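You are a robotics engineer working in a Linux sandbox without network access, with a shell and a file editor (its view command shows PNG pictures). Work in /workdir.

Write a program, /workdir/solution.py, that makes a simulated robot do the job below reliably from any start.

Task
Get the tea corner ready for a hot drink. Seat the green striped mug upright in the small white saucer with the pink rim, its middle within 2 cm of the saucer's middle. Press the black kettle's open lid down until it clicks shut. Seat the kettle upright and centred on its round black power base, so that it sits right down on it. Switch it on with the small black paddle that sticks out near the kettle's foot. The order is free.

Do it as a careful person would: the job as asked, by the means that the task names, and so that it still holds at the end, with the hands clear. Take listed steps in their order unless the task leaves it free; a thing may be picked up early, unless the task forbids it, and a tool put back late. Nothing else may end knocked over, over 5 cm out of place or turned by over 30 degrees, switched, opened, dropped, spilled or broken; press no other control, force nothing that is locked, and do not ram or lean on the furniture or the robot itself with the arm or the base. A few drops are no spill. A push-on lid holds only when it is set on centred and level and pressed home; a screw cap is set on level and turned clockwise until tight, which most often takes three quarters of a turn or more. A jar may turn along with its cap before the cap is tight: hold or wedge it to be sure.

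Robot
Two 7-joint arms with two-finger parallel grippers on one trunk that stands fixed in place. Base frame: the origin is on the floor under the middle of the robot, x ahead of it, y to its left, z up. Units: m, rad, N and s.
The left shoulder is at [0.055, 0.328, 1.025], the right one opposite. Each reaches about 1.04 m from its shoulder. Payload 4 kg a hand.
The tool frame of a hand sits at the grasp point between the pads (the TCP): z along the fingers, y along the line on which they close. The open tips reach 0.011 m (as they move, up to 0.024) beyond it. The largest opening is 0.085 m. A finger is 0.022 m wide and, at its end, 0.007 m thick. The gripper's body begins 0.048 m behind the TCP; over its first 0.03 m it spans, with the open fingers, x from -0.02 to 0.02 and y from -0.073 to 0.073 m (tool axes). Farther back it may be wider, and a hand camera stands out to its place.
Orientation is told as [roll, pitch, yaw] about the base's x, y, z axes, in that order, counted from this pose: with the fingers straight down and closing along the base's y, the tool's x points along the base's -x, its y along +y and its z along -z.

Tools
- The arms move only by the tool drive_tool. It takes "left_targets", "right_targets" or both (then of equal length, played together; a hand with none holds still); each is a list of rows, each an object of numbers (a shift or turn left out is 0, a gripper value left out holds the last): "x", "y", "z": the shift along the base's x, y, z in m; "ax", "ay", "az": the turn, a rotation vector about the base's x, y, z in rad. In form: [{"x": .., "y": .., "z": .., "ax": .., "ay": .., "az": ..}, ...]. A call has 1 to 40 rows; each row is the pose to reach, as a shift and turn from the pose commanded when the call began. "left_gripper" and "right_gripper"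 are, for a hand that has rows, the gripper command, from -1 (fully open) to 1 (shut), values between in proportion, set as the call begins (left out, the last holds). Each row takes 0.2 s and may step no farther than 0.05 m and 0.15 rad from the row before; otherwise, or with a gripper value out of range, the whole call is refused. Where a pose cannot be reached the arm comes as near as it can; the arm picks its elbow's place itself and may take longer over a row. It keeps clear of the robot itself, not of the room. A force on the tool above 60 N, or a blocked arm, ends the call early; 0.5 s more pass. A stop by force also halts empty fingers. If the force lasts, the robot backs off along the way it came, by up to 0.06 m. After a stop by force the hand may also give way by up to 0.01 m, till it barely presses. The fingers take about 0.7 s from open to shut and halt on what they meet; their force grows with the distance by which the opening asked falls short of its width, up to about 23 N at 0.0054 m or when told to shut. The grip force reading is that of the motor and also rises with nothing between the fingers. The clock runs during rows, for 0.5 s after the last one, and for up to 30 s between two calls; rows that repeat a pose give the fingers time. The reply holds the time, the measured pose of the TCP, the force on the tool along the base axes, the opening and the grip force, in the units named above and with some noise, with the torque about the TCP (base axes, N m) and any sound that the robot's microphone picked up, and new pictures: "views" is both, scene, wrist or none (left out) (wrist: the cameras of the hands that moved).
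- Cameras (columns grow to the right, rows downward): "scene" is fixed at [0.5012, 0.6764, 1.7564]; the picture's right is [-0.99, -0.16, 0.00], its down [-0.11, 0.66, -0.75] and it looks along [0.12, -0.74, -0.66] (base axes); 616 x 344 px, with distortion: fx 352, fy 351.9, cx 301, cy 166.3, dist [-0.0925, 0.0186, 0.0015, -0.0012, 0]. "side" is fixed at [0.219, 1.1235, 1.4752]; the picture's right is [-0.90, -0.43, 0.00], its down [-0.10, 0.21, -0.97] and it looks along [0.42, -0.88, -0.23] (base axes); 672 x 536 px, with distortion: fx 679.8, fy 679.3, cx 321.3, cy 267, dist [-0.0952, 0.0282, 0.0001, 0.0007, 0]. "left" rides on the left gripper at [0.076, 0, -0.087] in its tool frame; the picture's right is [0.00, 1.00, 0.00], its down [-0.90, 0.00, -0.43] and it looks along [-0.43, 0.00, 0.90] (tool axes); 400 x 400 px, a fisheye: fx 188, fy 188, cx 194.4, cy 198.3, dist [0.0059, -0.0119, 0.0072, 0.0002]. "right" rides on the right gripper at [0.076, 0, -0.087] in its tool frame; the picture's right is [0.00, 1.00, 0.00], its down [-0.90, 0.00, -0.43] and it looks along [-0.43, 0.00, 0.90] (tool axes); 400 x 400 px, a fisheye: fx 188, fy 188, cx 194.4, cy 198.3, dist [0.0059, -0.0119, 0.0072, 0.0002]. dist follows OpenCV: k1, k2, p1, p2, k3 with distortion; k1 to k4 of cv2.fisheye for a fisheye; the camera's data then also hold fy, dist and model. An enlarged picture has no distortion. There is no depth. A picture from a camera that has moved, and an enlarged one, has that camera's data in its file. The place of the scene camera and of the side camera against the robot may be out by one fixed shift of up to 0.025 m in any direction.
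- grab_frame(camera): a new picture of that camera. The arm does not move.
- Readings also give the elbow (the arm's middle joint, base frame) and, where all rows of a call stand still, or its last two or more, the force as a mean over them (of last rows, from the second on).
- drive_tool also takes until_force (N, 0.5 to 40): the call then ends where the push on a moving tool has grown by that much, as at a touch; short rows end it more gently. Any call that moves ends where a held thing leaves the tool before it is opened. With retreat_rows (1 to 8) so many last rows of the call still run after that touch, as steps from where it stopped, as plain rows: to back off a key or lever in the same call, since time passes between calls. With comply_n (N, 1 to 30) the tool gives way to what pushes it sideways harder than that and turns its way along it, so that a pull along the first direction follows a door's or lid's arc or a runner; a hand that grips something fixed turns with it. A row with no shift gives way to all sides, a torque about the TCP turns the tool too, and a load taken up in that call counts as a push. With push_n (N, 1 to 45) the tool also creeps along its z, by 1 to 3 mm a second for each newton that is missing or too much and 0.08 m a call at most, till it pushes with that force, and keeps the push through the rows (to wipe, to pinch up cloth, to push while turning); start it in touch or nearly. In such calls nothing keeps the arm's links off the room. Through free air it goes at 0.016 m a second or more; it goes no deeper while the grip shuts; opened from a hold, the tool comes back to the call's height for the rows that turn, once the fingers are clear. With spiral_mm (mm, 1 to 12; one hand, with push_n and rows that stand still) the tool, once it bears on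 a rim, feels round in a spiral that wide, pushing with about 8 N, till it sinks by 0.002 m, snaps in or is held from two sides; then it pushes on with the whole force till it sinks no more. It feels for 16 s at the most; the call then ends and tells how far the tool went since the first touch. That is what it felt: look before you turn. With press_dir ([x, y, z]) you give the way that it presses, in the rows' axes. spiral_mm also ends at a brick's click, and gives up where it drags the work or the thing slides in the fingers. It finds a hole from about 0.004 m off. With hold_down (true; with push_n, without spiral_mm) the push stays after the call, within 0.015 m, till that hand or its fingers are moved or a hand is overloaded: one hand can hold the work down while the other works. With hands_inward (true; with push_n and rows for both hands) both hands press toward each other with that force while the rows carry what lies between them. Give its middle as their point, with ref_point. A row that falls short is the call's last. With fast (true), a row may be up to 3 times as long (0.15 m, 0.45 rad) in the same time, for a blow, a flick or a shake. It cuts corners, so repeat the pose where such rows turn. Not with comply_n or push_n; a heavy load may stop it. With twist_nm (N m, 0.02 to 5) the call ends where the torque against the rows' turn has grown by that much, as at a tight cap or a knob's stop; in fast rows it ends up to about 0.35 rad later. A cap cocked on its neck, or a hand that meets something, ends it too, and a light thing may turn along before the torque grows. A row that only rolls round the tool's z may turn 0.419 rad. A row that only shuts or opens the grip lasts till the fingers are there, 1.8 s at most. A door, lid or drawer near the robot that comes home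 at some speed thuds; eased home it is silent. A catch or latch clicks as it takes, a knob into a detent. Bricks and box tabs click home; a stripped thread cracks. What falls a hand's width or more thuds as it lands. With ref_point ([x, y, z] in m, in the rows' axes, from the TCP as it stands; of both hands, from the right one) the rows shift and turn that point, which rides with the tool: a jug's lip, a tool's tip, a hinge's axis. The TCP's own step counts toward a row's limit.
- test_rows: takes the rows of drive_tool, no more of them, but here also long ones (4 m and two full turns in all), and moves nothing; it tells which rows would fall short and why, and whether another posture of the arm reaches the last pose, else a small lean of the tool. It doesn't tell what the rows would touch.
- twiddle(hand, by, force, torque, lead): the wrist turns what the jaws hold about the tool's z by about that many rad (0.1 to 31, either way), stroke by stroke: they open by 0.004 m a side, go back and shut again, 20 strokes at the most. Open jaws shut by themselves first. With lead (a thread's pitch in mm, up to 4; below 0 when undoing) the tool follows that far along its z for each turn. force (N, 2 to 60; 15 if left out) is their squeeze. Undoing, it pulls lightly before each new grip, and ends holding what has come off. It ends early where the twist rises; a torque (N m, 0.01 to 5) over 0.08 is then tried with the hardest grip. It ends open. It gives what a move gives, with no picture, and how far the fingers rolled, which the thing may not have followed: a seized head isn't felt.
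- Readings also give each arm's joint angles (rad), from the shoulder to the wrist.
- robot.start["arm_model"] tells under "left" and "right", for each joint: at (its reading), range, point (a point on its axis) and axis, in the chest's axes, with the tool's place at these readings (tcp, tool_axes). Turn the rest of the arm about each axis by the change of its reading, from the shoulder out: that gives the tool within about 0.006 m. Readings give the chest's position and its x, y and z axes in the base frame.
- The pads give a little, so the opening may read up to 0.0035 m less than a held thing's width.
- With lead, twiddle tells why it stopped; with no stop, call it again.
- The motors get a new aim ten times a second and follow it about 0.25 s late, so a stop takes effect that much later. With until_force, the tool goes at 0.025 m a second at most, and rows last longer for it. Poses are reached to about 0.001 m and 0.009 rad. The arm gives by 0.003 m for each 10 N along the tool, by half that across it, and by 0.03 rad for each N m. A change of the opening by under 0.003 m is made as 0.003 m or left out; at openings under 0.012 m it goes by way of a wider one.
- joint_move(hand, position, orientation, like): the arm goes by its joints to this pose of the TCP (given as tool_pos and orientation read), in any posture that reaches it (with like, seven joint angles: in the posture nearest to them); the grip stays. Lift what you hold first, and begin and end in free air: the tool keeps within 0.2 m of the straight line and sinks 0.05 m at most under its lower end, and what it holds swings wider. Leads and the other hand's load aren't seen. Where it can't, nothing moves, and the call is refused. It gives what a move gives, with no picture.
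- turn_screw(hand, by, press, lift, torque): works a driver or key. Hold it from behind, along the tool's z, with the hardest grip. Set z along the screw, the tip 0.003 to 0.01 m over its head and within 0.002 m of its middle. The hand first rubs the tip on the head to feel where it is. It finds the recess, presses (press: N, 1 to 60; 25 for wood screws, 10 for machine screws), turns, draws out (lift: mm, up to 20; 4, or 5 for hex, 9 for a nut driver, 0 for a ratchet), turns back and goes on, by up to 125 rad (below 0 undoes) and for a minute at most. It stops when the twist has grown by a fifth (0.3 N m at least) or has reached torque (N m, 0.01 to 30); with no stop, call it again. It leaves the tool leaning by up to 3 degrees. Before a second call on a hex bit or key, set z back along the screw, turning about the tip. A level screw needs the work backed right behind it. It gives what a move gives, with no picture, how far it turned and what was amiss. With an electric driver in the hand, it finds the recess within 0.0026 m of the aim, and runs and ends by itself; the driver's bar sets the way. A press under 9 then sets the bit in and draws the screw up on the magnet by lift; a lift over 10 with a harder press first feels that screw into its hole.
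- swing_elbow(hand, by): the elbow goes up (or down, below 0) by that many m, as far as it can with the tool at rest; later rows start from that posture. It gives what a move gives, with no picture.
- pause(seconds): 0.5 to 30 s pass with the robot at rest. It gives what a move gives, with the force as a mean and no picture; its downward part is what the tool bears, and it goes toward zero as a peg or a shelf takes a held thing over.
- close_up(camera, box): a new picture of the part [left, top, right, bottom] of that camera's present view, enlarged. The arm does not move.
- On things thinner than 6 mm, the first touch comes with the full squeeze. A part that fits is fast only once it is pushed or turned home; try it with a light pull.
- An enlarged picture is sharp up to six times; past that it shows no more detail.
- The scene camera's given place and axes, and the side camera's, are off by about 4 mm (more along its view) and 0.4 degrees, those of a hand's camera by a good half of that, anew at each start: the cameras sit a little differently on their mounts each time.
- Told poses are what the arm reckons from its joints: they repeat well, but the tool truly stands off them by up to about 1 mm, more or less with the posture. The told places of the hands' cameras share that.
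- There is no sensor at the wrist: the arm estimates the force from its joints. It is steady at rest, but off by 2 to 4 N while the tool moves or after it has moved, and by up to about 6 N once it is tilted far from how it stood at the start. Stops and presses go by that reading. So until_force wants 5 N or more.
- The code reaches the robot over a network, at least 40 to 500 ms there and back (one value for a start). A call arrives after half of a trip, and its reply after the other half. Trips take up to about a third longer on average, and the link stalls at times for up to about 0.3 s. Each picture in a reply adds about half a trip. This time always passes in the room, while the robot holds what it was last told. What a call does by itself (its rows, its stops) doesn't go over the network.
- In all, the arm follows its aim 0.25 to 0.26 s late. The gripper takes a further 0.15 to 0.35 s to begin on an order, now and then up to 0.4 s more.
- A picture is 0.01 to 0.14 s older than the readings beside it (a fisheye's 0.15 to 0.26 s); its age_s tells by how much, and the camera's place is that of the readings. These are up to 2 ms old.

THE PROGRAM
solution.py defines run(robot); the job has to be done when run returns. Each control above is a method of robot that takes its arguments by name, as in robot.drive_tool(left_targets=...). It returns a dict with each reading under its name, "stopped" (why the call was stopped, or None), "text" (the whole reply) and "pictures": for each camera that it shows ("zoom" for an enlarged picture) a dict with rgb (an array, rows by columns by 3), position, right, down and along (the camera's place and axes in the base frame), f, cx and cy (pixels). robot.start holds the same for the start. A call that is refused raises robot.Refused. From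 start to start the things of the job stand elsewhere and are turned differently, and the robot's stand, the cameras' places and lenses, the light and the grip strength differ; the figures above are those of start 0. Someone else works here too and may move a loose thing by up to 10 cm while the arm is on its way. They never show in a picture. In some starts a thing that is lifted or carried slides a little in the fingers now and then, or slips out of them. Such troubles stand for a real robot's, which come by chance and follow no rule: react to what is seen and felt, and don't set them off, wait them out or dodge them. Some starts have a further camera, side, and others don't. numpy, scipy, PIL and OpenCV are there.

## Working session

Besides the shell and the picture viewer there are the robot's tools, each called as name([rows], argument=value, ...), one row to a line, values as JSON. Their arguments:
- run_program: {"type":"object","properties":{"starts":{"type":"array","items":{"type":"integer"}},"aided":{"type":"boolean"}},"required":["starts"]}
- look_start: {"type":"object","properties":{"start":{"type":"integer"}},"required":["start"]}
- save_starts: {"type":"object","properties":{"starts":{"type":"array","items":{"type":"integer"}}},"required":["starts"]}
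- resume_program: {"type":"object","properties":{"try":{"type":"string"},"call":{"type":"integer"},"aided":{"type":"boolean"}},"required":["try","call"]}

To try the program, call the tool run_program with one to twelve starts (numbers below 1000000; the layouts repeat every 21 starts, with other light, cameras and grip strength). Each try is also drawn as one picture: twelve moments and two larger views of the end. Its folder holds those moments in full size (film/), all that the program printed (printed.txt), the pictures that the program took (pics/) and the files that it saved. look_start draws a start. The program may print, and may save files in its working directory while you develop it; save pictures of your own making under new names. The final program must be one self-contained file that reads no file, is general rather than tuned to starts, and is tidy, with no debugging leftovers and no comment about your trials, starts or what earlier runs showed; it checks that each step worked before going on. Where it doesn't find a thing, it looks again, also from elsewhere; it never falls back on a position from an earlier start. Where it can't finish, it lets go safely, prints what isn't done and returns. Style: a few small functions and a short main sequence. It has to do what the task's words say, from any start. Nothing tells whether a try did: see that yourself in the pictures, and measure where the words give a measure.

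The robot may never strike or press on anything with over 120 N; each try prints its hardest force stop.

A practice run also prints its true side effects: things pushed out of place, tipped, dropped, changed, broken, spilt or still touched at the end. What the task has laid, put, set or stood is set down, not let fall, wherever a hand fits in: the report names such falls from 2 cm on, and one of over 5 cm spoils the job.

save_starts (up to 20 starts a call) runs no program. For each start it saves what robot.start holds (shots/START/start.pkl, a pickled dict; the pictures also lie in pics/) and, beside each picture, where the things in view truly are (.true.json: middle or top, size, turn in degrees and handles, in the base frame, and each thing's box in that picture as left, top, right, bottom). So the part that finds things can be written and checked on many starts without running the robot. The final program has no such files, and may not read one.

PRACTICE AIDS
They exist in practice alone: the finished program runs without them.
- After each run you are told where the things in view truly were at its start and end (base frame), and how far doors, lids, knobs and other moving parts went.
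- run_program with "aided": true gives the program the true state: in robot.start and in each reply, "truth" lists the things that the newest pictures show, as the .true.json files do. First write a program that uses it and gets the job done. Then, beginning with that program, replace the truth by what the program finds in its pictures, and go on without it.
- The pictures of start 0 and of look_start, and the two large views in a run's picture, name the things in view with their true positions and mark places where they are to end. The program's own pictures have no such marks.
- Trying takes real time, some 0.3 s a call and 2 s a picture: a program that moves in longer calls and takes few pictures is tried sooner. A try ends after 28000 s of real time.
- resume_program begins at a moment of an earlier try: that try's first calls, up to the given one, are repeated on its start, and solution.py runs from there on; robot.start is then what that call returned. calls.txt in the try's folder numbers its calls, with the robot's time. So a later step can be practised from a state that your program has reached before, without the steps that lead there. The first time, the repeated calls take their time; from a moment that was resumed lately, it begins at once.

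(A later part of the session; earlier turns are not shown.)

```bash
cd /workdir; cat > tab.py <<'E'
import json,pickle,glob,numpy as np
for i in range(40):
    s=pickle.load(open(f'shots/{i}/start.pkl','rb'))
    th={}
    for f in glob.glob(f'shots/{i}/pics/*.true.json'):
        for t in json.load(open(f))['things']:
            th[t['name']+('_top' if 'top' in t else '')]=t
    print('---',i,list(s['pictures']),s['pictures']['scene']['position'],s['pictures']['scene']['along'],s['pictures']['scene']['f'],s['pictures']['scene']['rgb'].shape,s['left_tool_pos'],s['right_tool_pos'],s['chest position'])
    if i>22: continue
    for k,t in sorted(th.items()):
        print('   ',k,{a:b for a,b in t.items() if a not in('name','box','moves','tilt')})
E
python3 tab.py > tab.txt; head -c 29000 tab.txt
```

```text
--- 0 ['scene', 'right', 'left', 'side'] [0.5012 0.6764 1.7564] [ 0.1186 -0.7374 -0.6649] 352.0 (344, 616, 3) [0.3739, 0.3354, 1.1296] [0.3732, -0.3358, 1.1289] [-0.0001, -0.0, 1.0246]
    green mug {'centre': [0.757, 0.305, 0.993], 'size': [0.117, 0.076, 0.095], 'yaw': 180.0, 'foot_top_z': [0.945, 1.04], 'handles': [[0.71, 0.305, 1.002]]}
    kettle {'centre': [0.657, -0.063, 1.047], 'size': [0.205, 0.148, 0.205], 'yaw': 170.0, 'foot_top_z': [0.945, 1.15], 'handles': [[0.571, -0.048, 1.064]]}
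    kettle base {'centre': [0.682, -0.449, 0.956], 'size': [0.172, 0.172, 0.023], 'yaw': 173.0, 'foot_top_z': [0.945, 0.968]}
    kettle base_top {'top': [0.682, -0.449, 0.962], 'size': [0.02, 0.02], 'yaw': 103.0}
    kettle lid {'centre': [0.634, -0.06, 1.209], 'handles': [[0.614, -0.056, 1.228]], 'axis': [-0.17, -0.99, 0.0], 'pivot': [0.627, -0.058, 1.154], 'now': 81.9, 'shut_open': [0.0, 82.0]}
    kettle switch {'centre': [0.648, 0.033, 0.967], 'handles': [[0.646, 0.038, 0.971]], 'axis': [-0.94, -0.34, 0.0], 'pivot': [0.662, -0.004, 0.967], 'now': -0.0, 'shut_open': [0.0, 14.0]}
    rose saucer {'centre': [0.761, 0.11, 0.955], 'size': [0.106, 0.101, 0.02], 'yaw': 78.0, 'foot_top_z': [0.945, 0.965]}
--- 1 ['scene', 'right', 'left', 'side'] [0.3114 0.9149 2.024 ] [ 0.1843 -0.673  -0.7164] 438.1 (344, 616, 3) [0.3738, 0.3356, 1.1295] [0.3735, -0.3353, 1.1292] [0.0002, -0.0002, 1.025]
    green mug {'centre': [0.612, 0.385, 0.993], 'size': [0.117, 0.076, 0.095], 'yaw': 180.0, 'foot_top_z': [0.945, 1.04], 'handles': [[0.565, 0.385, 1.002]]}
    kettle {'centre': [0.6, 0.035, 1.047], 'size': [0.205, 0.148, 0.205], 'yaw': 176.0, 'foot_top_z': [0.945, 1.15], 'handles': [[0.513, 0.041, 1.064]]}
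    kettle base {'centre': [0.76, -0.209, 0.956], 'size': [0.172, 0.172, 0.023], 'yaw': -163.0, 'foot_top_z': [0.945, 0.968]}
    kettle base_top {'top': [0.76, -0.209, 0.962], 'size': [0.02, 0.02], 'yaw': 127.0}
    kettle lid {'centre': [0.578, 0.036, 1.209], 'handles': [[0.557, 0.038, 1.228]], 'axis': [-0.07, -1.0, 0.0], 'pivot': [0.57, 0.037, 1.154], 'now': 81.9, 'shut_open': [0.0, 82.0]}
    kettle switch {'centre': [0.582, 0.13, 0.967], 'handles': [[0.58, 0.134, 0.971]], 'axis': [-0.9, -0.44, 0.0], 'pivot': [0.599, 0.094, 0.967], 'now': -0.0, 'shut_open': [0.0, 14.0]}
    rose saucer {'centre': [0.716, 0.235, 0.955], 'size': [0.106, 0.101, 0.02], 'yaw': -20.0, 'foot_top_z': [0.945, 0.965]}
--- 2 ['scene', 'right', 'left', 'side'] [0.592  0.5856 1.9063] [ 0.0762 -0.5786 -0.812 ] 374.4 (344, 616, 3) [0.3734, 0.3354, 1.1286] [0.3737, -0.3349, 1.1291] [-0.0001, 0.0001, 1.0247]
    green mug {'centre': [0.641, 0.311, 0.993], 'size': [0.117, 0.076, 0.095], 'yaw': 180.0, 'foot_top_z': [0.945, 1.04], 'handles': [[0.594, 0.311, 1.002]]}
    kettle {'centre': [0.769, -0.021, 1.047], 'size': [0.205, 0.148, 0.205], 'yaw': -175.0, 'foot_top_z': [0.945, 1.15], 'handles': [[0.682, -0.029, 1.064]]}
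    kettle base_top {'top': [0.814, -0.31, 0.962], 'size': [0.02, 0.02], 'yaw': -11.0}
    kettle lid {'centre': [0.747, -0.023, 1.209], 'handles': [[0.726, -0.025, 1.228]], 'axis': [0.09, -1.0, 0.0], 'pivot': [0.739, -0.023, 1.154], 'now': 81.9, 'shut_open': [0.0, 82.0]}
    kettle switch {'centre': [0.736, 0.07, 0.967], 'handles': [[0.733, 0.074, 0.971]], 'axis': [-0.82, -0.57, 0.0], 'pivot': [0.759, 0.038, 0.967], 'now': -0.0, 'shut_open': [0.0, 14.0]}
    rose saucer {'centre': [0.853, 0.232, 0.955], 'size': [0.106, 0.101, 0.02], 'yaw': -128.0, 'foot_top_z': [0.945, 0.965]}
--- 3 ['scene', 'right', 'left', 'side'] [ 0.4797 -1.316   2.1034] [ 0.0519  0.7962 -0.6028] 438.1 (344, 616, 3) [0.3739, 0.3353, 1.1296] [0.3739, -0.3359, 1.129] [-0.0, 0.0, 1.0246]
    green mug {'centre': [0.705, 0.32, 0.993], 'size': [0.117, 0.076, 0.095], 'yaw': 180.0, 'foot_top_z': [0.945, 1.04], 'handles': [[0.658, 0.32, 1.002]]}
    kettle {'centre': [0.651, -0.08, 1.047], 'size': [0.205, 0.148, 0.205], 'yaw': -180.0, 'foot_top_z': [0.945, 1.15], 'handles': [[0.564, -0.08, 1.064]]}
    kettle base {'centre': [0.724, -0.266, 0.956], 'size': [0.172, 0.172, 0.023], 'yaw': -170.0, 'foot_top_z': [0.945, 0.968]}
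    kettle base_top {'top': [0.724, -0.266, 0.962], 'size': [0.02, 0.02], 'yaw': 120.0}
    kettle lid {'centre': [0.629, -0.081, 1.209], 'handles': [[0.608, -0.08, 1.228]], 'axis': [0.0, -1.0, 0.0], 'pivot': [0.621, -0.08, 1.154], 'now': 81.9, 'shut_open': [0.0, 82.0]}
    kettle switch {'centre': [0.627, 0.013, 0.967], 'handles': [[0.624, 0.017, 0.971]], 'axis': [-0.87, -0.5, 0.0], 'pivot': [0.646, -0.021, 0.967], 'now': -0.0, 'shut_open': [0.0, 14.0]}
    rose saucer {'centre': [0.802, 0.146, 0.955], 'size': [0.106, 0.101, 0.02], 'yaw': -96.0, 'foot_top_z': [0.945, 0.965]}
--- 4 ['scene', 'right', 'left', 'side'] [ 0.4112 -0.5321  1.8728] [ 0.2085  0.5701 -0.7947] 361.9 (344, 616, 3) [0.3733, 0.3359, 1.1292] [0.3739, -0.3354, 1.1293] [-0.0001, 0.0, 1.0247]
    green mug {'centre': [0.752, 0.363, 0.993], 'size': [0.117, 0.076, 0.095], 'yaw': 180.0, 'foot_top_z': [0.945, 1.04], 'handles': [[0.705, 0.363, 1.002]]}
    kettle {'centre': [0.667, -0.103, 1.047], 'size': [0.205, 0.148, 0.205], 'yaw': -166.0, 'foot_top_z': [0.945, 1.15], 'handles': [[0.583, -0.125, 1.064]]}
    kettle base {'centre': [0.746, -0.345, 0.956], 'size': [0.172, 0.172, 0.023], 'yaw': -24.0, 'foot_top_z': [0.945, 0.968]}
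    kettle base_top {'top': [0.746, -0.345, 0.962], 'size': [0.02, 0.02], 'yaw': -94.0}
    kettle lid {'centre': [0.645, -0.109, 1.209], 'handles': [[0.625, -0.114, 1.228]], 'axis': [0.25, -0.97, 0.0], 'pivot': [0.638, -0.111, 1.154], 'now': 81.9, 'shut_open': [0.0, 82.0]}
    kettle switch {'centre': [0.62, -0.019, 0.967], 'handles': [[0.617, -0.015, 0.971]], 'axis': [-0.72, -0.7, 0.0], 'pivot': [0.647, -0.047, 0.967], 'now': -0.0, 'shut_open': [0.0, 14.0]}
    rose saucer {'centre': [0.858, 0.086, 0.955], 'size': [0.106, 0.101, 0.02], 'yaw': -102.0, 'foot_top_z': [0.945, 0.965]}
--- 5 ['scene', 'right', 'left', 'side'] [0.5408 0.5413 1.855 ] [-0.0347 -0.6063 -0.7945] 367.8 (344, 616, 3) [0.3734, 0.3353, 1.1292] [0.3738, -0.3353, 1.1293] [-0.0, 0.0002, 1.0247]
    green mug {'centre': [0.684, 0.24, 0.993], 'size': [0.117, 0.076, 0.095], 'yaw': 180.0, 'foot_top_z': [0.945, 1.04], 'handles': [[0.637, 0.24, 1.002]]}
    kettle {'centre': [0.574, -0.018, 1.047], 'size': [0.205, 0.148, 0.205], 'yaw': -120.0, 'foot_top_z': [0.945, 1.15], 'handles': [[0.531, -0.094, 1.064]]}
    kettle base {'centre': [0.643, -0.28, 0.956], 'size': [0.172, 0.172, 0.023], 'yaw': -41.0, 'foot_top_z': [0.945, 0.968]}
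    kettle base_top {'top': [0.643, -0.28, 0.962], 'size': [0.02, 0.02], 'yaw': -111.0}
    kettle lid {'centre': [0.563, -0.038, 1.209], 'handles': [[0.552, -0.056, 1.228]], 'axis': [0.87, -0.5, 0.0], 'pivot': [0.559, -0.044, 1.154], 'now': 81.9, 'shut_open': [0.0, 82.0]}
    kettle switch {'centre': [0.481, 0.007, 0.967], 'handles': [[0.476, 0.007, 0.971]], 'axis': [0.0, -1.0, 0.0], 'pivot': [0.52, 0.007, 0.967], 'now': -0.0, 'shut_open': [0.0, 14.0]}
    rose saucer {'centre': [0.808, -0.042, 0.955], 'size': [0.106, 0.101, 0.02], 'yaw': 62.0, 'foot_top_z': [0.945, 0.965]}
--- 6 ['scene', 'right', 'left', 'side'] [ 0.1804 -1.3755  2.0281] [ 0.2123  0.8088 -0.5485] 438.1 (344, 616, 3) [0.3739, 0.3354, 1.1296] [0.3737, -0.3352, 1.1291] [-0.0001, -0.0, 1.0247]
    green mug {'centre': [0.626, 0.3, 0.993], 'size': [0.117, 0.076, 0.095], 'yaw': 180.0, 'foot_top_z': [0.945, 1.04], 'handles': [[0.579, 0.3, 1.002]]}
    kettle {'centre': [0.601, -0.13, 1.047], 'size': [0.205, 0.148, 0.205], 'yaw': -180.0, 'foot_top_z': [0.945, 1.15], 'handles': [[0.514, -0.13, 1.064]]}
    kettle base {'centre': [0.674, -0.331, 0.956], 'size': [0.172, 0.172, 0.023], 'yaw': -175.0, 'foot_top_z': [0.945, 0.968]}
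    kettle base_top {'top': [0.674, -0.331, 0.962], 'size': [0.02, 0.02], 'yaw': 115.0}
    kettle lid {'centre': [0.579, -0.131, 1.209], 'handles': [[0.558, -0.13, 1.228]], 'axis': [0.0, -1.0, 0.0], 'pivot': [0.571, -0.13, 1.154], 'now': 81.9, 'shut_open': [0.0, 82.0]}
    kettle switch {'centre': [0.577, -0.037, 0.967], 'handles': [[0.574, -0.033, 0.971]], 'axis': [-0.87, -0.5, 0.0], 'pivot': [0.596, -0.071, 0.967], 'now': -0.0, 'shut_open': [0.0, 14.0]}
    rose saucer {'centre': [0.625, 0.013, 0.955], 'size': [0.106, 0.101, 0.02], 'yaw': -176.0, 'foot_top_z': [0.945, 0.965]}
--- 7 ['scene', 'right', 'left', 'side'] [ 0.1786 -0.4329  1.9148] [ 0.4638  0.4015 -0.7898] 438.1 (344, 616, 3) [0.373, 0.3355, 1.1296] [0.3731, -0.3351, 1.1293] [0.0001, 0.0001, 1.0248]
    green mug {'centre': [0.597, 0.369, 0.993], 'size': [0.117, 0.076, 0.095], 'yaw': 180.0, 'foot_top_z': [0.945, 1.04], 'handles': [[0.55, 0.369, 1.002]]}
    kettle {'centre': [0.644, -0.14, 1.047], 'size': [0.205, 0.148, 0.205], 'yaw': 145.0, 'foot_top_z': [0.945, 1.15], 'handles': [[0.573, -0.09, 1.064]]}
    kettle base {'centre': [0.69, -0.379, 0.956], 'size': [0.172, 0.172, 0.023], 'yaw': 4.0, 'foot_top_z': [0.945, 0.968]}
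    kettle base_top {'top': [0.69, -0.379, 0.962], 'size': [0.02, 0.02], 'yaw': -66.0}
    kettle lid {'centre': [0.626, -0.127, 1.209], 'handles': [[0.609, -0.115, 1.228]], 'axis': [-0.57, -0.82, 0.0], 'pivot': [0.619, -0.122, 1.154], 'now': 81.9, 'shut_open': [0.0, 82.0]}
    kettle switch {'centre': [0.677, -0.049, 0.967], 'handles': [[0.678, -0.044, 0.971]], 'axis': [-1.0, 0.09, 0.0], 'pivot': [0.674, -0.088, 0.967], 'now': -0.0, 'shut_open': [0.0, 14.0]}
    rose saucer {'centre': [0.608, 0.103, 0.955], 'size': [0.106, 0.101, 0.02], 'yaw': -165.0, 'foot_top_z': [0.945, 0.965]}
--- 8 ['scene', 'right', 'left', 'side'] [0.3464 0.6077 1.9334] [ 0.2633 -0.5146 -0.816 ] 438.1 (344, 616, 3) [0.3734, 0.335, 1.1292] [0.3738, -0.3353, 1.1293] [0.0001, 0.0001, 1.0248]
    green mug {'centre': [0.797, 0.419, 0.993], 'size': [0.117, 0.076, 0.095], 'yaw': 180.0, 'foot_top_z': [0.945, 1.04], 'handles': [[0.75, 0.419, 1.002]]}
    kettle {'centre': [0.587, 0.098, 1.047], 'size': [0.205, 0.148, 0.205], 'yaw': -176.0, 'foot_top_z': [0.945, 1.15], 'handles': [[0.5, 0.091, 1.064]]}
    kettle base {'centre': [0.625, -0.247, 0.956], 'size': [0.172, 0.172, 0.023], 'yaw': -162.0, 'foot_top_z': [0.945, 0.968]}
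    kettle base_top {'top': [0.625, -0.247, 0.962], 'size': [0.02, 0.02], 'yaw': 128.0}
    kettle lid {'centre': [0.565, 0.096, 1.209], 'handles': [[0.544, 0.095, 1.228]], 'axis': [0.07, -1.0, 0.0], 'pivot': [0.557, 0.096, 1.154], 'now': 81.9, 'shut_open': [0.0, 82.0]}
    kettle switch {'centre': [0.556, 0.189, 0.967], 'handles': [[0.553, 0.193, 0.971]], 'axis': [-0.83, -0.56, 0.0], 'pivot': [0.578, 0.156, 0.967], 'now': -0.0, 'shut_open': [0.0, 14.0]}
    rose saucer {'centre': [0.816, 0.141, 0.955], 'size': [0.106, 0.101, 0.02], 'yaw': 72.0, 'foot_top_z': [0.945, 0.965]}
--- 9 ['scene', 'right', 'left', 'side'] [0.6429 0.567  1.9027] [-0.0762 -0.5813 -0.8101] 332.3 (344, 616, 3) [0.3737, 0.3353, 1.1292] [0.3735, -0.3353, 1.1289] [0.0001, 0.0001, 1.025]
    green mug {'centre': [0.66, 0.31, 0.993], 'size': [0.117, 0.076, 0.095], 'yaw': 180.0, 'foot_top_z': [0.945, 1.04], 'handles': [[0.613, 0.31, 1.002]]}
    kettle {'centre': [0.723, -0.105, 1.047], 'size': [0.205, 0.148, 0.205], 'yaw': -141.0, 'foot_top_z': [0.945, 1.15], 'handles': [[0.655, -0.16, 1.064]]}
    kettle base_top {'top': [0.775, -0.478, 0.962], 'size': [0.02, 0.02], 'yaw': -4.0}
    kettle lid {'centre': [0.705, -0.12, 1.209], 'handles': [[0.689, -0.132, 1.228]], 'axis': [0.63, -0.78, 0.0], 'pivot': [0.699, -0.124, 1.154], 'now': 81.9, 'shut_open': [0.0, 82.0]}
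    kettle switch {'centre': [0.645, -0.048, 0.967], 'handles': [[0.64, -0.046, 0.971]], 'axis': [-0.36, -0.93, 0.0], 'pivot': [0.681, -0.062, 0.967], 'now': -0.0, 'shut_open': [0.0, 14.0]}
    rose saucer {'centre': [0.788, 0.113, 0.955], 'size': [0.106, 0.101, 0.02], 'yaw': 114.0, 'foot_top_z': [0.945, 0.965]}
--- 10 ['scene', 'right', 'left', 'side'] [ 0.1889 -1.0117  1.8107] [ 0.287   0.792  -0.5388] 438.1 (344, 616, 3) [0.3732, 0.3353, 1.1291] [0.3738, -0.3356, 1.1293] [-0.0001, -0.0001, 1.0247]
    green mug {'centre': [0.639, 0.234, 0.993], 'size': [0.117, 0.076, 0.095], 'yaw': 180.0, 'foot_top_z': [0.945, 1.04], 'handles': [[0.592, 0.234, 1.002]]}
    kettle {'centre': [0.611, -0.088, 1.047], 'size': [0.205, 0.148, 0.205], 'yaw': 179.0, 'foot_top_z': [0.945, 1.15], 'handles': [[0.524, -0.087, 1.064]]}
    kettle base {'centre': [0.672, -0.322, 0.956], 'size': [0.172, 0.172, 0.023], 'yaw': 60.0, 'foot_top_z': [0.945, 0.968]}
    kettle base_top {'top': [0.672, -0.322, 0.962], 'size': [0.02, 0.02], 'yaw': -10.0}
    kettle lid {'centre': [0.589, -0.089, 1.209], 'handles': [[0.568, -0.088, 1.228]], 'axis': [-0.02, -1.0, 0.0], 'pivot': [0.581, -0.088, 1.154], 'now': 81.9, 'shut_open': [0.0, 82.0]}
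    kettle switch {'centre': [0.588, 0.005, 0.967], 'handles': [[0.586, 0.009, 0.971]], 'axis': [-0.88, -0.48, 0.0], 'pivot': [0.607, -0.029, 0.967], 'now': -0.0, 'shut_open': [0.0, 14.0]}
    rose saucer {'centre': [0.64, 0.066, 0.955], 'size': [0.106, 0.101, 0.02], 'yaw': 13.0, 'foot_top_z': [0.945, 0.965]}
--- 11 ['scene', 'right', 'left', 'side'] [ 0.3675 -0.616   1.8556] [ 0.2759  0.6007 -0.7503] 438.1 (344, 616, 3) [0.374, 0.3353, 1.1296] [0.3742, -0.3352, 1.1294] [-0.0, 0.0003, 1.0249]
    green mug {'centre': [0.632, 0.259, 0.993], 'size': [0.117, 0.076, 0.095], 'yaw': 180.0, 'foot_top_z': [0.945, 1.04], 'handles': [[0.585, 0.259, 1.002]]}
    kettle {'centre': [0.649, -0.103, 1.047], 'size': [0.205, 0.148, 0.205], 'yaw': -163.0, 'foot_top_z': [0.945, 1.15], 'handles': [[0.566, -0.129, 1.064]]}
    kettle base_top {'top': [0.839, -0.343, 0.962], 'size': [0.02, 0.02], 'yaw': -168.0}
    kettle lid {'centre': [0.628, -0.11, 1.209], 'handles': [[0.608, -0.116, 1.228]], 'axis': [0.29, -0.96, 0.0], 'pivot': [0.62, -0.112, 1.154], 'now': 81.9, 'shut_open': [0.0, 82.0]}
    kettle switch {'centre': [0.599, -0.021, 0.967], 'handles': [[0.595, -0.018, 0.971]], 'axis': [-0.69, -0.73, 0.0], 'pivot': [0.627, -0.048, 0.967], 'now': -0.0, 'shut_open': [0.0, 14.0]}
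    rose saucer {'centre': [0.675, 0.098, 0.955], 'size': [0.106, 0.101, 0.02], 'yaw': 82.0, 'foot_top_z': [0.945, 0.965]}
--- 12 ['scene', 'right', 'left', 'side'] [ 0.5263 -0.6318  1.8754] [-0.0224  0.6018 -0.7983] 337.3 (344, 616, 3) [0.3737, 0.3357, 1.1295] [0.3734, -0.3351, 1.129] [0.0, -0.0001, 1.0248]
    green mug {'centre': [0.766, 0.367, 0.993], 'size': [0.117, 0.076, 0.095], 'yaw': 180.0, 'foot_top_z': [0.945, 1.04], 'handles': [[0.719, 0.367, 1.002]]}
    kettle {'centre': [0.622, -0.085, 1.047], 'size': [0.205, 0.148, 0.205], 'yaw': -171.0, 'foot_top_z': [0.945, 1.15], 'handles': [[0.536, -0.098, 1.064]]}
    kettle base {'centre': [0.672, -0.369, 0.956], 'size': [0.172, 0.172, 0.023], 'yaw': -47.0, 'foot_top_z': [0.945, 0.968]}
    kettle base_top {'top': [0.672, -0.369, 0.962], 'size': [0.02, 0.02], 'yaw': -117.0}
    kettle lid {'centre': [0.6, -0.089, 1.209], 'handles': [[0.579, -0.092, 1.228]], 'axis': [0.15, -0.99, 0.0], 'pivot': [0.592, -0.09, 1.154], 'now': 81.9, 'shut_open': [0.0, 82.0]}
    kettle switch {'centre': [0.584, 0.003, 0.967], 'handles': [[0.581, 0.007, 0.971]], 'axis': [-0.78, -0.62, 0.0], 'pivot': [0.609, -0.028, 0.967], 'now': -0.0, 'shut_open': [0.0, 14.0]}
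    rose saucer {'centre': [0.582, 0.141, 0.955], 'size': [0.106, 0.101, 0.02], 'yaw': -23.0, 'foot_top_z': [0.945, 0.965]}
--- 13 ['scene', 'right', 'left', 'side'] [ 0.4934 -0.5603  1.8907] [ 0.0278  0.5501 -0.8346] 340.7 (344, 616, 3) [0.3736, 0.3356, 1.1292] [0.3742, -0.3358, 1.1293] [0.0, 0.0, 1.025]
    green mug {'centre': [0.604, 0.279, 0.993], 'size': [0.117, 0.076, 0.095], 'yaw': 180.0, 'foot_top_z': [0.945, 1.04], 'handles': [[0.557, 0.279, 1.002]]}
    kettle {'centre': [0.571, -0.013, 1.047], 'size': [0.205, 0.148, 0.205], 'yaw': 94.0, 'foot_top_z': [0.945, 1.15], 'handles': [[0.565, 0.074, 1.064]]}
    kettle base {'centre': [0.664, -0.364, 0.956], 'size': [0.172, 0.172, 0.023], 'yaw': -74.0, 'foot_top_z': [0.945, 0.968]}
    kettle base_top {'top': [0.664, -0.364, 0.962], 'size': [0.02, 0.02], 'yaw': -144.0}
    kettle lid {'centre': [0.569, 0.009, 1.209], 'handles': [[0.568, 0.03, 1.228]], 'axis': [-1.0, -0.07, 0.0], 'pivot': [0.569, 0.017, 1.154], 'now': 81.9, 'shut_open': [0.0, 82.0]}
    kettle switch {'centre': [0.662, 0.018, 0.967], 'handles': [[0.666, 0.02, 0.971]], 'axis': [-0.56, 0.83, 0.0], 'pivot': [0.63, -0.004, 0.967], 'now': -0.0, 'shut_open': [0.0, 14.0]}
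    rose saucer {'centre': [0.789, -0.009, 0.955], 'size': [0.106, 0.101, 0.02], 'yaw': 170.0, 'foot_top_z': [0.945, 0.965]}
--- 14 ['scene', 'right', 'left', 'side'] [0.2701 0.4762 1.9575] [ 0.2687 -0.4357 -0.8591] 332.4 (344, 616, 3) [0.3732, 0.3358, 1.1297] [0.3738, -0.3354, 1.1291] [0.0001, 0.0001, 1.0247]
    green mug {'centre': [0.564, 0.38, 0.993], 'size': [0.117, 0.076, 0.095], 'yaw': 180.0, 'foot_top_z': [0.945, 1.04], 'handles': [[0.517, 0.38, 1.002]]}
    kettle {'centre': [0.647, -0.072, 1.047], 'size': [0.205, 0.148, 0.205], 'yaw': 179.0, 'foot_top_z': [0.945, 1.15], 'handles': [[0.56, -0.07, 1.064]]}
    kettle base {'centre': [0.673, -0.36, 0.956], 'size': [0.172, 0.172, 0.023], 'yaw': -46.0, 'foot_top_z': [0.945, 0.968]}
    kettle base_top {'top': [0.673, -0.36, 0.962], 'size': [0.02, 0.02], 'yaw': -116.0}
    kettle lid {'centre': [0.625, -0.072, 1.209], 'handles': [[0.604, -0.071, 1.228]], 'axis': [-0.02, -1.0, 0.0], 'pivot': [0.617, -0.072, 1.154], 'now': 81.9, 'shut_open': [0.0, 82.0]}
    kettle switch {'centre': [0.625, 0.021, 0.967], 'handles': [[0.622, 0.026, 0.971]], 'axis': [-0.88, -0.48, 0.0], 'pivot': [0.643, -0.013, 0.967], 'now': -0.0, 'shut_open': [0.0, 14.0]}
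    rose saucer {'centre': [0.666, 0.087, 0.955], 'size': [0.106, 0.101, 0.02], 'yaw': -14.0, 'foot_top_z': [0.945, 0.965]}
--- 15 ['scene', 'right', 'left', 'side'] [ 0.5928 -0.529   1.9272] [-0.0892  0.5446 -0.8339] 320.3 (344, 616, 3) [0.3123, 0.5576, 1.1294] [0.374, -0.3354, 1.1293] [0.0001, -0.0001, 1.0247]
    green mug {'centre': [0.545, 0.483, 0.993], 'size': [0.117, 0.076, 0.095], 'yaw': 180.0, 'foot_top_z': [0.945, 1.04], 'handles': [[0.498, 0.483, 1.002]]}
    kettle {'centre': [0.56, -0.071, 1.047], 'size': [0.205, 0.148, 0.205], 'yaw': 83.0, 'foot_top_z': [0.945, 1.15], 'handles': [[0.571, 0.015, 1.064]]}
    kettle base {'centre': [0.641, -0.334, 0.956], 'size': [0.172, 0.172, 0.023], 'yaw': -48.0, 'foot_top_z': [0.945, 0.968]}
    kettle base_top {'top': [0.641, -0.334, 0.962], 'size': [0.02, 0.02], 'yaw': -118.0}
    kettle lid {'centre': [0.562, -0.049, 1.209], 'handles': [[0.565, -0.028, 1.228]], 'axis': [-0.99, 0.13, 0.0], 'pivot': [0.564, -0.041, 1.154], 'now': 81.9, 'shut_open': [0.0, 82.0]}
    kettle switch {'centre': [0.655, -0.059, 0.967], 'handles': [[0.66, -0.057, 0.971]], 'axis': [-0.38, 0.92, 0.0], 'pivot': [0.619, -0.074, 0.967], 'now': -0.0, 'shut_open': [0.0, 14.0]}
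    rose saucer {'centre': [0.767, 0.211, 0.955], 'size': [0.106, 0.101, 0.02], 'yaw': 25.0, 'foot_top_z': [0.945, 0.965]}
--- 16 ['scene', 'right', 'left', 'side'] [0.5324 0.8056 1.7153] [ 0.1153 -0.7868 -0.6063] 346.0 (344, 616, 3) [0.3736, 0.3357, 1.1293] [0.3741, -0.3354, 1.1292] [0.0, -0.0001, 1.0249]
    green mug {'centre': [0.794, 0.398, 0.993], 'size': [0.117, 0.076, 0.095], 'yaw': 180.0, 'foot_top_z': [0.945, 1.04], 'handles': [[0.747, 0.398, 1.002]]}
    kettle {'centre': [0.641, -0.004, 1.047], 'size': [0.205, 0.148, 0.205], 'yaw': -139.0, 'foot_top_z': [0.945, 1.15], 'handles': [[0.575, -0.061, 1.064]]}
    kettle base {'centre': [0.776, -0.26, 0.956], 'size': [0.172, 0.172, 0.023], 'yaw': 82.0, 'foot_top_z': [0.945, 0.968]}
    kettle base_top {'top': [0.776, -0.26, 0.962], 'size': [0.02, 0.02], 'yaw': 12.0}
    kettle lid {'centre': [0.624, -0.019, 1.209], 'handles': [[0.608, -0.032, 1.228]], 'axis': [0.65, -0.76, 0.0], 'pivot': [0.618, -0.024, 1.154], 'now': 81.9, 'shut_open': [0.0, 82.0]}
    kettle switch {'centre': [0.562, 0.051, 0.967], 'handles': [[0.557, 0.052, 0.971]], 'axis': [-0.33, -0.94, 0.0], 'pivot': [0.599, 0.038, 0.967], 'now': -0.0, 'shut_open': [0.0, 14.0]}
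    rose saucer {'centre': [0.857, 0.19, 0.955], 'size': [0.106, 0.101, 0.02], 'yaw': 30.0, 'foot_top_z': [0.945, 0.965]}
--- 17 ['scene', 'right', 'left', 'side'] [ 0.3336 -1.0033  1.9121] [ 0.2048  0.7593 -0.6177] 438.1 (344, 616, 3) [0.3732, 0.3349, 1.1288] [0.3741, -0.3355, 1.129] [0.0002, 0.0002, 1.0246]
    green mug {'centre': [0.759, 0.39, 0.993], 'size': [0.117, 0.076, 0.095], 'yaw': 180.0, 'foot_top_z': [0.945, 1.04], 'handles': [[0.712, 0.39, 1.002]]}
    kettle {'centre': [0.627, -0.026, 1.047], 'size': [0.205, 0.148, 0.205], 'yaw': 87.0, 'foot_top_z': [0.945, 1.15], 'handles': [[0.632, 0.061, 1.064]]}
    kettle base {'centre': [0.731, -0.381, 0.956], 'size': [0.172, 0.172, 0.023], 'yaw': 6.0, 'foot_top_z': [0.945, 0.968]}
    kettle base_top {'top': [0.731, -0.381, 0.962], 'size': [0.02, 0.02], 'yaw': -64.0}
    kettle lid {'centre': [0.628, -0.004, 1.209], 'handles': [[0.629, 0.017, 1.228]], 'axis': [-1.0, 0.06, 0.0], 'pivot': [0.629, 0.004, 1.154], 'now': 81.9, 'shut_open': [0.0, 82.0]}
    kettle switch {'centre': [0.721, -0.007, 0.967], 'handles': [[0.726, -0.005, 0.971]], 'axis': [-0.44, 0.9, 0.0], 'pivot': [0.686, -0.025, 0.967], 'now': -0.0, 'shut_open': [0.0, 14.0]}
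    rose saucer {'centre': [0.815, -0.026, 0.955], 'size': [0.106, 0.101, 0.02], 'yaw': 0.0, 'foot_top_z': [0.945, 0.965]}
--- 18 ['scene', 'right', 'left', 'side'] [0.6498 0.6912 1.8871] [-0.1141 -0.6256 -0.7718] 316.4 (344, 616, 3) [0.3733, 0.3352, 1.1301] [0.3737, -0.3358, 1.1292] [0.0002, -0.0, 1.025]
    green mug {'centre': [0.65, 0.397, 0.993], 'size': [0.117, 0.076, 0.095], 'yaw': 180.0, 'foot_top_z': [0.945, 1.04], 'handles': [[0.603, 0.397, 1.002]]}
    kettle {'centre': [0.623, -0.088, 1.047], 'size': [0.205, 0.148, 0.205], 'yaw': -140.0, 'foot_top_z': [0.945, 1.15], 'handles': [[0.557, -0.144, 1.064]]}
    kettle base {'centre': [0.767, -0.397, 0.956], 'size': [0.172, 0.172, 0.023], 'yaw': 160.0, 'foot_top_z': [0.945, 0.968]}
    kettle base_top {'top': [0.767, -0.397, 0.962], 'size': [0.02, 0.02], 'yaw': 90.0}
    kettle lid {'centre': [0.606, -0.103, 1.209], 'handles': [[0.59, -0.116, 1.228]], 'axis': [0.65, -0.76, 0.0], 'pivot': [0.6, -0.107, 1.154], 'now': 81.9, 'shut_open': [0.0, 82.0]}
    kettle switch {'centre': [0.544, -0.033, 0.967], 'handles': [[0.539, -0.031, 0.971]], 'axis': [-0.34, -0.94, 0.0], 'pivot': [0.581, -0.046, 0.967], 'now': -0.0, 'shut_open': [0.0, 14.0]}
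    rose saucer {'centre': [0.747, 0.167, 0.955], 'size': [0.106, 0.101, 0.02], 'yaw': -165.0, 'foot_top_z': [0.945, 0.965]}
--- 19 ['scene', 'right', 'left', 'side'] [0.3385 0.5194 1.9333] [ 0.154  -0.5314 -0.833 ] 365.2 (344, 616, 3) [0.3732, 0.3359, 1.1293] [0.3736, -0.3354, 1.1292] [0.0001, 0.0001, 1.0246]
    green mug {'centre': [0.538, 0.323, 0.993], 'size': [0.117, 0.076, 0.095], 'yaw': 180.0, 'foot_top_z': [0.945, 1.04], 'handles': [[0.491, 0.323, 1.002]]}
    kettle {'centre': [0.566, -0.08, 1.047], 'size': [0.205, 0.148, 0.205], 'yaw': 180.0, 'foot_top_z': [0.945, 1.15], 'handles': [[0.479, -0.079, 1.064]]}
    kettle base {'centre': [0.735, -0.416, 0.956], 'size': [0.172, 0.172, 0.023], 'yaw': 109.0, 'foot_top_z': [0.945, 0.968]}
    kettle base_top {'top': [0.735, -0.416, 0.962], 'size': [0.02, 0.02], 'yaw': 39.0}
    kettle lid {'centre': [0.544, -0.08, 1.209], 'handles': [[0.523, -0.08, 1.228]], 'axis': [-0.01, -1.0, 0.0], 'pivot': [0.536, -0.08, 1.154], 'now': 81.9, 'shut_open': [0.0, 82.0]}
    kettle switch {'centre': [0.542, 0.013, 0.967], 'handles': [[0.54, 0.018, 0.971]], 'axis': [-0.87, -0.49, 0.0], 'pivot': [0.561, -0.021, 0.967], 'now': -0.0, 'shut_open': [0.0, 14.0]}
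    rose saucer {'centre': [0.746, 0.05, 0.955], 'size': [0.106, 0.101, 0.02], 'yaw': -166.0, 'foot_top_z': [0.945, 0.965]}
--- 20 ['scene', 'right', 'left', 'side'] [ 0.5432 -0.7312  1.8294] [-0.0152  0.64   -0.7682] 350.0 (344, 616, 3) [0.3738, 0.335, 1.1295] [0.3738, -0.3351, 1.1294] [0.0001, 0.0, 1.0247]
    green mug {'centre': [0.823, 0.279, 0.993], 'size': [0.117, 0.076, 0.095], 'yaw': 180.0, 'foot_top_z': [0.945, 1.04], 'handles': [[0.776, 0.279, 1.002]]}
    kettle {'centre': [0.568, -0.177, 1.047], 'size': [0.205, 0.148, 0.205], 'yaw': 88.0, 'foot_top_z': [0.945, 1.15], 'handles': [[0.571, -0.09, 1.064]]}
    kettle base {'centre': [0.746, -0.42, 0.956], 'size': [0.172, 0.172, 0.023], 'yaw': -80.0, 'foot_top_z': [0.945, 0.968]}
    kettle base_top {'top': [0.746, -0.42, 0.962], 'size': [0.02, 0.02], 'yaw': -150.0}
    kettle lid {'centre': [0.568, -0.155, 1.209], 'handles': [[0.57, -0.134, 1.228]], 'axis': [-1.0, 0.03, 0.0], 'pivot': [0.569, -0.147, 1.154], 'now': 81.9, 'shut_open': [0.0, 82.0]}
    kettle switch {'centre': [0.662, -0.156, 0.967], 'handles': [[0.666, -0.153, 0.971]], 'axis': [-0.47, 0.88, 0.0], 'pivot': [0.627, -0.174, 0.967], 'now': -0.0, 'shut_open': [0.0, 14.0]}
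    rose saucer {'centre': [0.769, 0.052, 0.955], 'size': [0.106, 0.101, 0.02], 'yaw': 139.0, 'foot_top_z': [0.945, 0.965]}
--- 21 ['scene', 'right', 'left', 'side'] [0.5849 0.6689 1.7742] [ 0.0087 -0.718  -0.696 ] 341.3 (344, 616, 3) [0.3733, 0.3363, 1.1296] [0.3732, -0.3358, 1.1291] [0.0, 0.0001, 1.0247]
    green mug {'centre': [0.757, 0.305, 0.993], 'size': [0.117, 0.076, 0.095], 'yaw': 180.0, 'foot_top_z': [0.945, 1.04], 'handles': [[0.71, 0.305, 1.002]]}
    kettle {'centre': [0.657, -0.063, 1.047], 'size': [0.205, 0.148, 0.205], 'yaw': 170.0, 'foot_top_z': [0.945, 1.15], 'handles': [[0.571, -0.048, 1.064]]}
    kettle base {'centre': [0.682, -0.449, 0.956], 'size': [0.172, 0.172, 0.023], 'yaw': 173.0, 'foot_top_z': [0.945, 0.968]}
    kettle base_top {'top': [0.682, -0.449, 0.962], 'size': [0.02, 0.02], 'yaw': 103.0}
    kettle lid {'centre': [0.634, -0.06, 1.209], 'handles': [[0.614, -0.056, 1.228]], 'axis': [-0.17, -0.99, 0.0], 'pivot': [0.627, -0.058, 1.154], 'now': 81.9, 'shut_open': [0.0, 82.0]}
    kettle switch {'centre': [0.648, 0.033, 0.967], 'handles': [[0.646, 0.038, 0.971]], 'axis': [-0.94, -0.34, 0.0], 'pivot': [0.662, -0.004, 0.967], 'now': -0.0, 'shut_open': [0.0, 14.0]}
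    rose saucer {'centre': [0.761, 0.11, 0.955], 'size': [0.106, 0.101, 0.02], 'yaw': 78.0, 'foot_top_z': [0.945, 0.965]}
--- 22 ['scene', 'right', 'left', 'side'] [0.3862 0.7001 1.75  ] [ 0.1669 -0.707  -0.6872] 345.0 (344, 616, 3) [0.374, 0.3357, 1.1295] [0.3736, -0.3353, 1.1294] [-0.0001, 0.0001, 1.0249]
    green mug {'centre': [0.612, 0.385, 0.993], 'size': [0.117, 0.076, 0.095], 'yaw': 180.0, 'foot_top_z': [0.945, 1.04], 'handles': [[0.565, 0.385, 1.002]]}
    kettle {'centre': [0.6, 0.035, 1.047], 'size': [0.205, 0.148, 0.205], 'yaw': 176.0, 'foot_top_z': [0.945, 1.15], 'handles': [[0.513, 0.041, 1.064]]}
    kettle base {'centre': [0.76, -0.209, 0.956], 'size': [0.172, 0.172, 0.023], 'yaw': -163.0, 'foot_top_z': [0.945, 0.968]}
    kettle base_top {'top': [0.76, -0.209, 0.962], 'size': [0.02, 0.02], 'yaw': 127.0}
    kettle lid {'centre': [0.578, 0.036, 1.209], 'handles': [[0.557, 0.038, 1.228]], 'axis': [-0.07, -1.0, 0.0], 'pivot': [0.57, 0.037, 1.154], 'now': 81.9, 'shut_open': [0.0, 82.0]}
    kettle switch {'centre': [0.582, 0.13, 0.967], 'handles': [[0.58, 0.134, 0.971]], 'axis': [-0.9, -0.44, 0.0], 'pivot': [0.599, 0.094, 0.967], 'now': -0.0, 'shut_open': [0.0, 14.0]}
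    rose saucer {'centre': [0.716, 0.235, 0.955], 'size': [0.106, 0.101, 0.02], 'yaw': -20.0, 'foot_top_z': [0.945, 0.965]}
--- 23 ['scene', 'right', 'left', 'side'] [0.0554 0.8399 1.9384] [ 0.5079 -0.5983 -0.6198] 438.1 (344, 616, 3) [0.3736, 0.3352, 1.1291] [0.3738, -0.3358, 1.1295] [0.0001, 0.0001, 1.0248]
--- 24 ['scene', 'right', 'left', 'side'] [ 0.3115 -0.3934  1.9048] [ 0.3344  0.4743 -0.8144] 438.1 (344, 616, 3) [0.3735, 0.3353, 1.1293] [0.3737, -0.3358, 1.1294] [-0.0001, -0.0, 1.0247]
--- 25 ['scene', 'right', 'left', 'side'] [ 0.3494 -0.686   2.1908] [ 0.2086  0.5397 -0.8156] 438.1 (344, 616, 3) [0.373, 0.3358, 1.1298] [0.3739, -0.3359, 1.1291] [0.0001, 0.0001, 1.0248]
--- 26 ['scene', 'right', 'left', 'side'] [0.6292 0.6233 1.7698] [-0.1196 -0.7009 -0.7032] 347.8 (344, 616, 3) [0.3729, 0.3362, 1.1293] [0.3739, -0.3355, 1.1292] [0.0, -0.0001, 1.0248]
--- 27 ['scene', 'right', 'left', 'side'] [-0.125  -0.5663  2.1057] [ 0.5224  0.4455 -0.7271] 438.1 (344, 616, 3) [0.3739, 0.3353, 1.1296] [0.3731, -0.3354, 1.1291] [0.0001, -0.0001, 1.0246]
--- 28 ['scene', 'right', 'left', 'side'] [0.2551 0.7296 2.2032] [ 0.2265 -0.539  -0.8112] 438.1 (344, 616, 3) [0.3741, 0.3352, 1.1295] [0.3735, -0.3354, 1.1293] [-0.0, 0.0, 1.0251]
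--- 29 ['scene', 'right', 'left', 'side'] [0.4967 0.7051 1.8861] [ 0.0884 -0.6051 -0.7912] 400.9 (344, 616, 3) [0.3738, 0.3352, 1.1295] [0.3731, -0.3349, 1.1296] [0.0001, 0.0002, 1.0248]
--- 30 ['scene', 'right', 'left', 'side'] [0.642  0.7349 2.2198] [-0.0241 -0.5541 -0.8321] 438.1 (344, 616, 3) [0.3737, 0.3353, 1.1295] [0.3739, -0.3354, 1.1289] [0.0001, 0.0, 1.0247]
--- 31 ['scene', 'right', 'left', 'side'] [0.64
```

```bash
cd /workdir; mkdir -p v; python3 -c "
import pickle,numpy as np,cv2
ims=[]
for i in range(21):
    s=pickle.load(open(f'shots/{i}/start.pkl','rb'))
    im=s['pictures']['scene']['rgb'][...,::-1].copy()
    im=cv2.resize(im,(616,344))
    cv2.putText(im,str(i),(5,25),0,0.8,(0,255,255),2)
    ims.append(im)
for k,a in enumerate((0,9,18)):
    x=ims[a:a+9]
    while len(x)%3: x.append(x[0]*0)
    cv2.imwrite(f'v/scene{k}.png',np.vstack([np.hstack(x[j:j+3]) for j in range(0,len(x),3)]))
"
```

```text
(no output)
```

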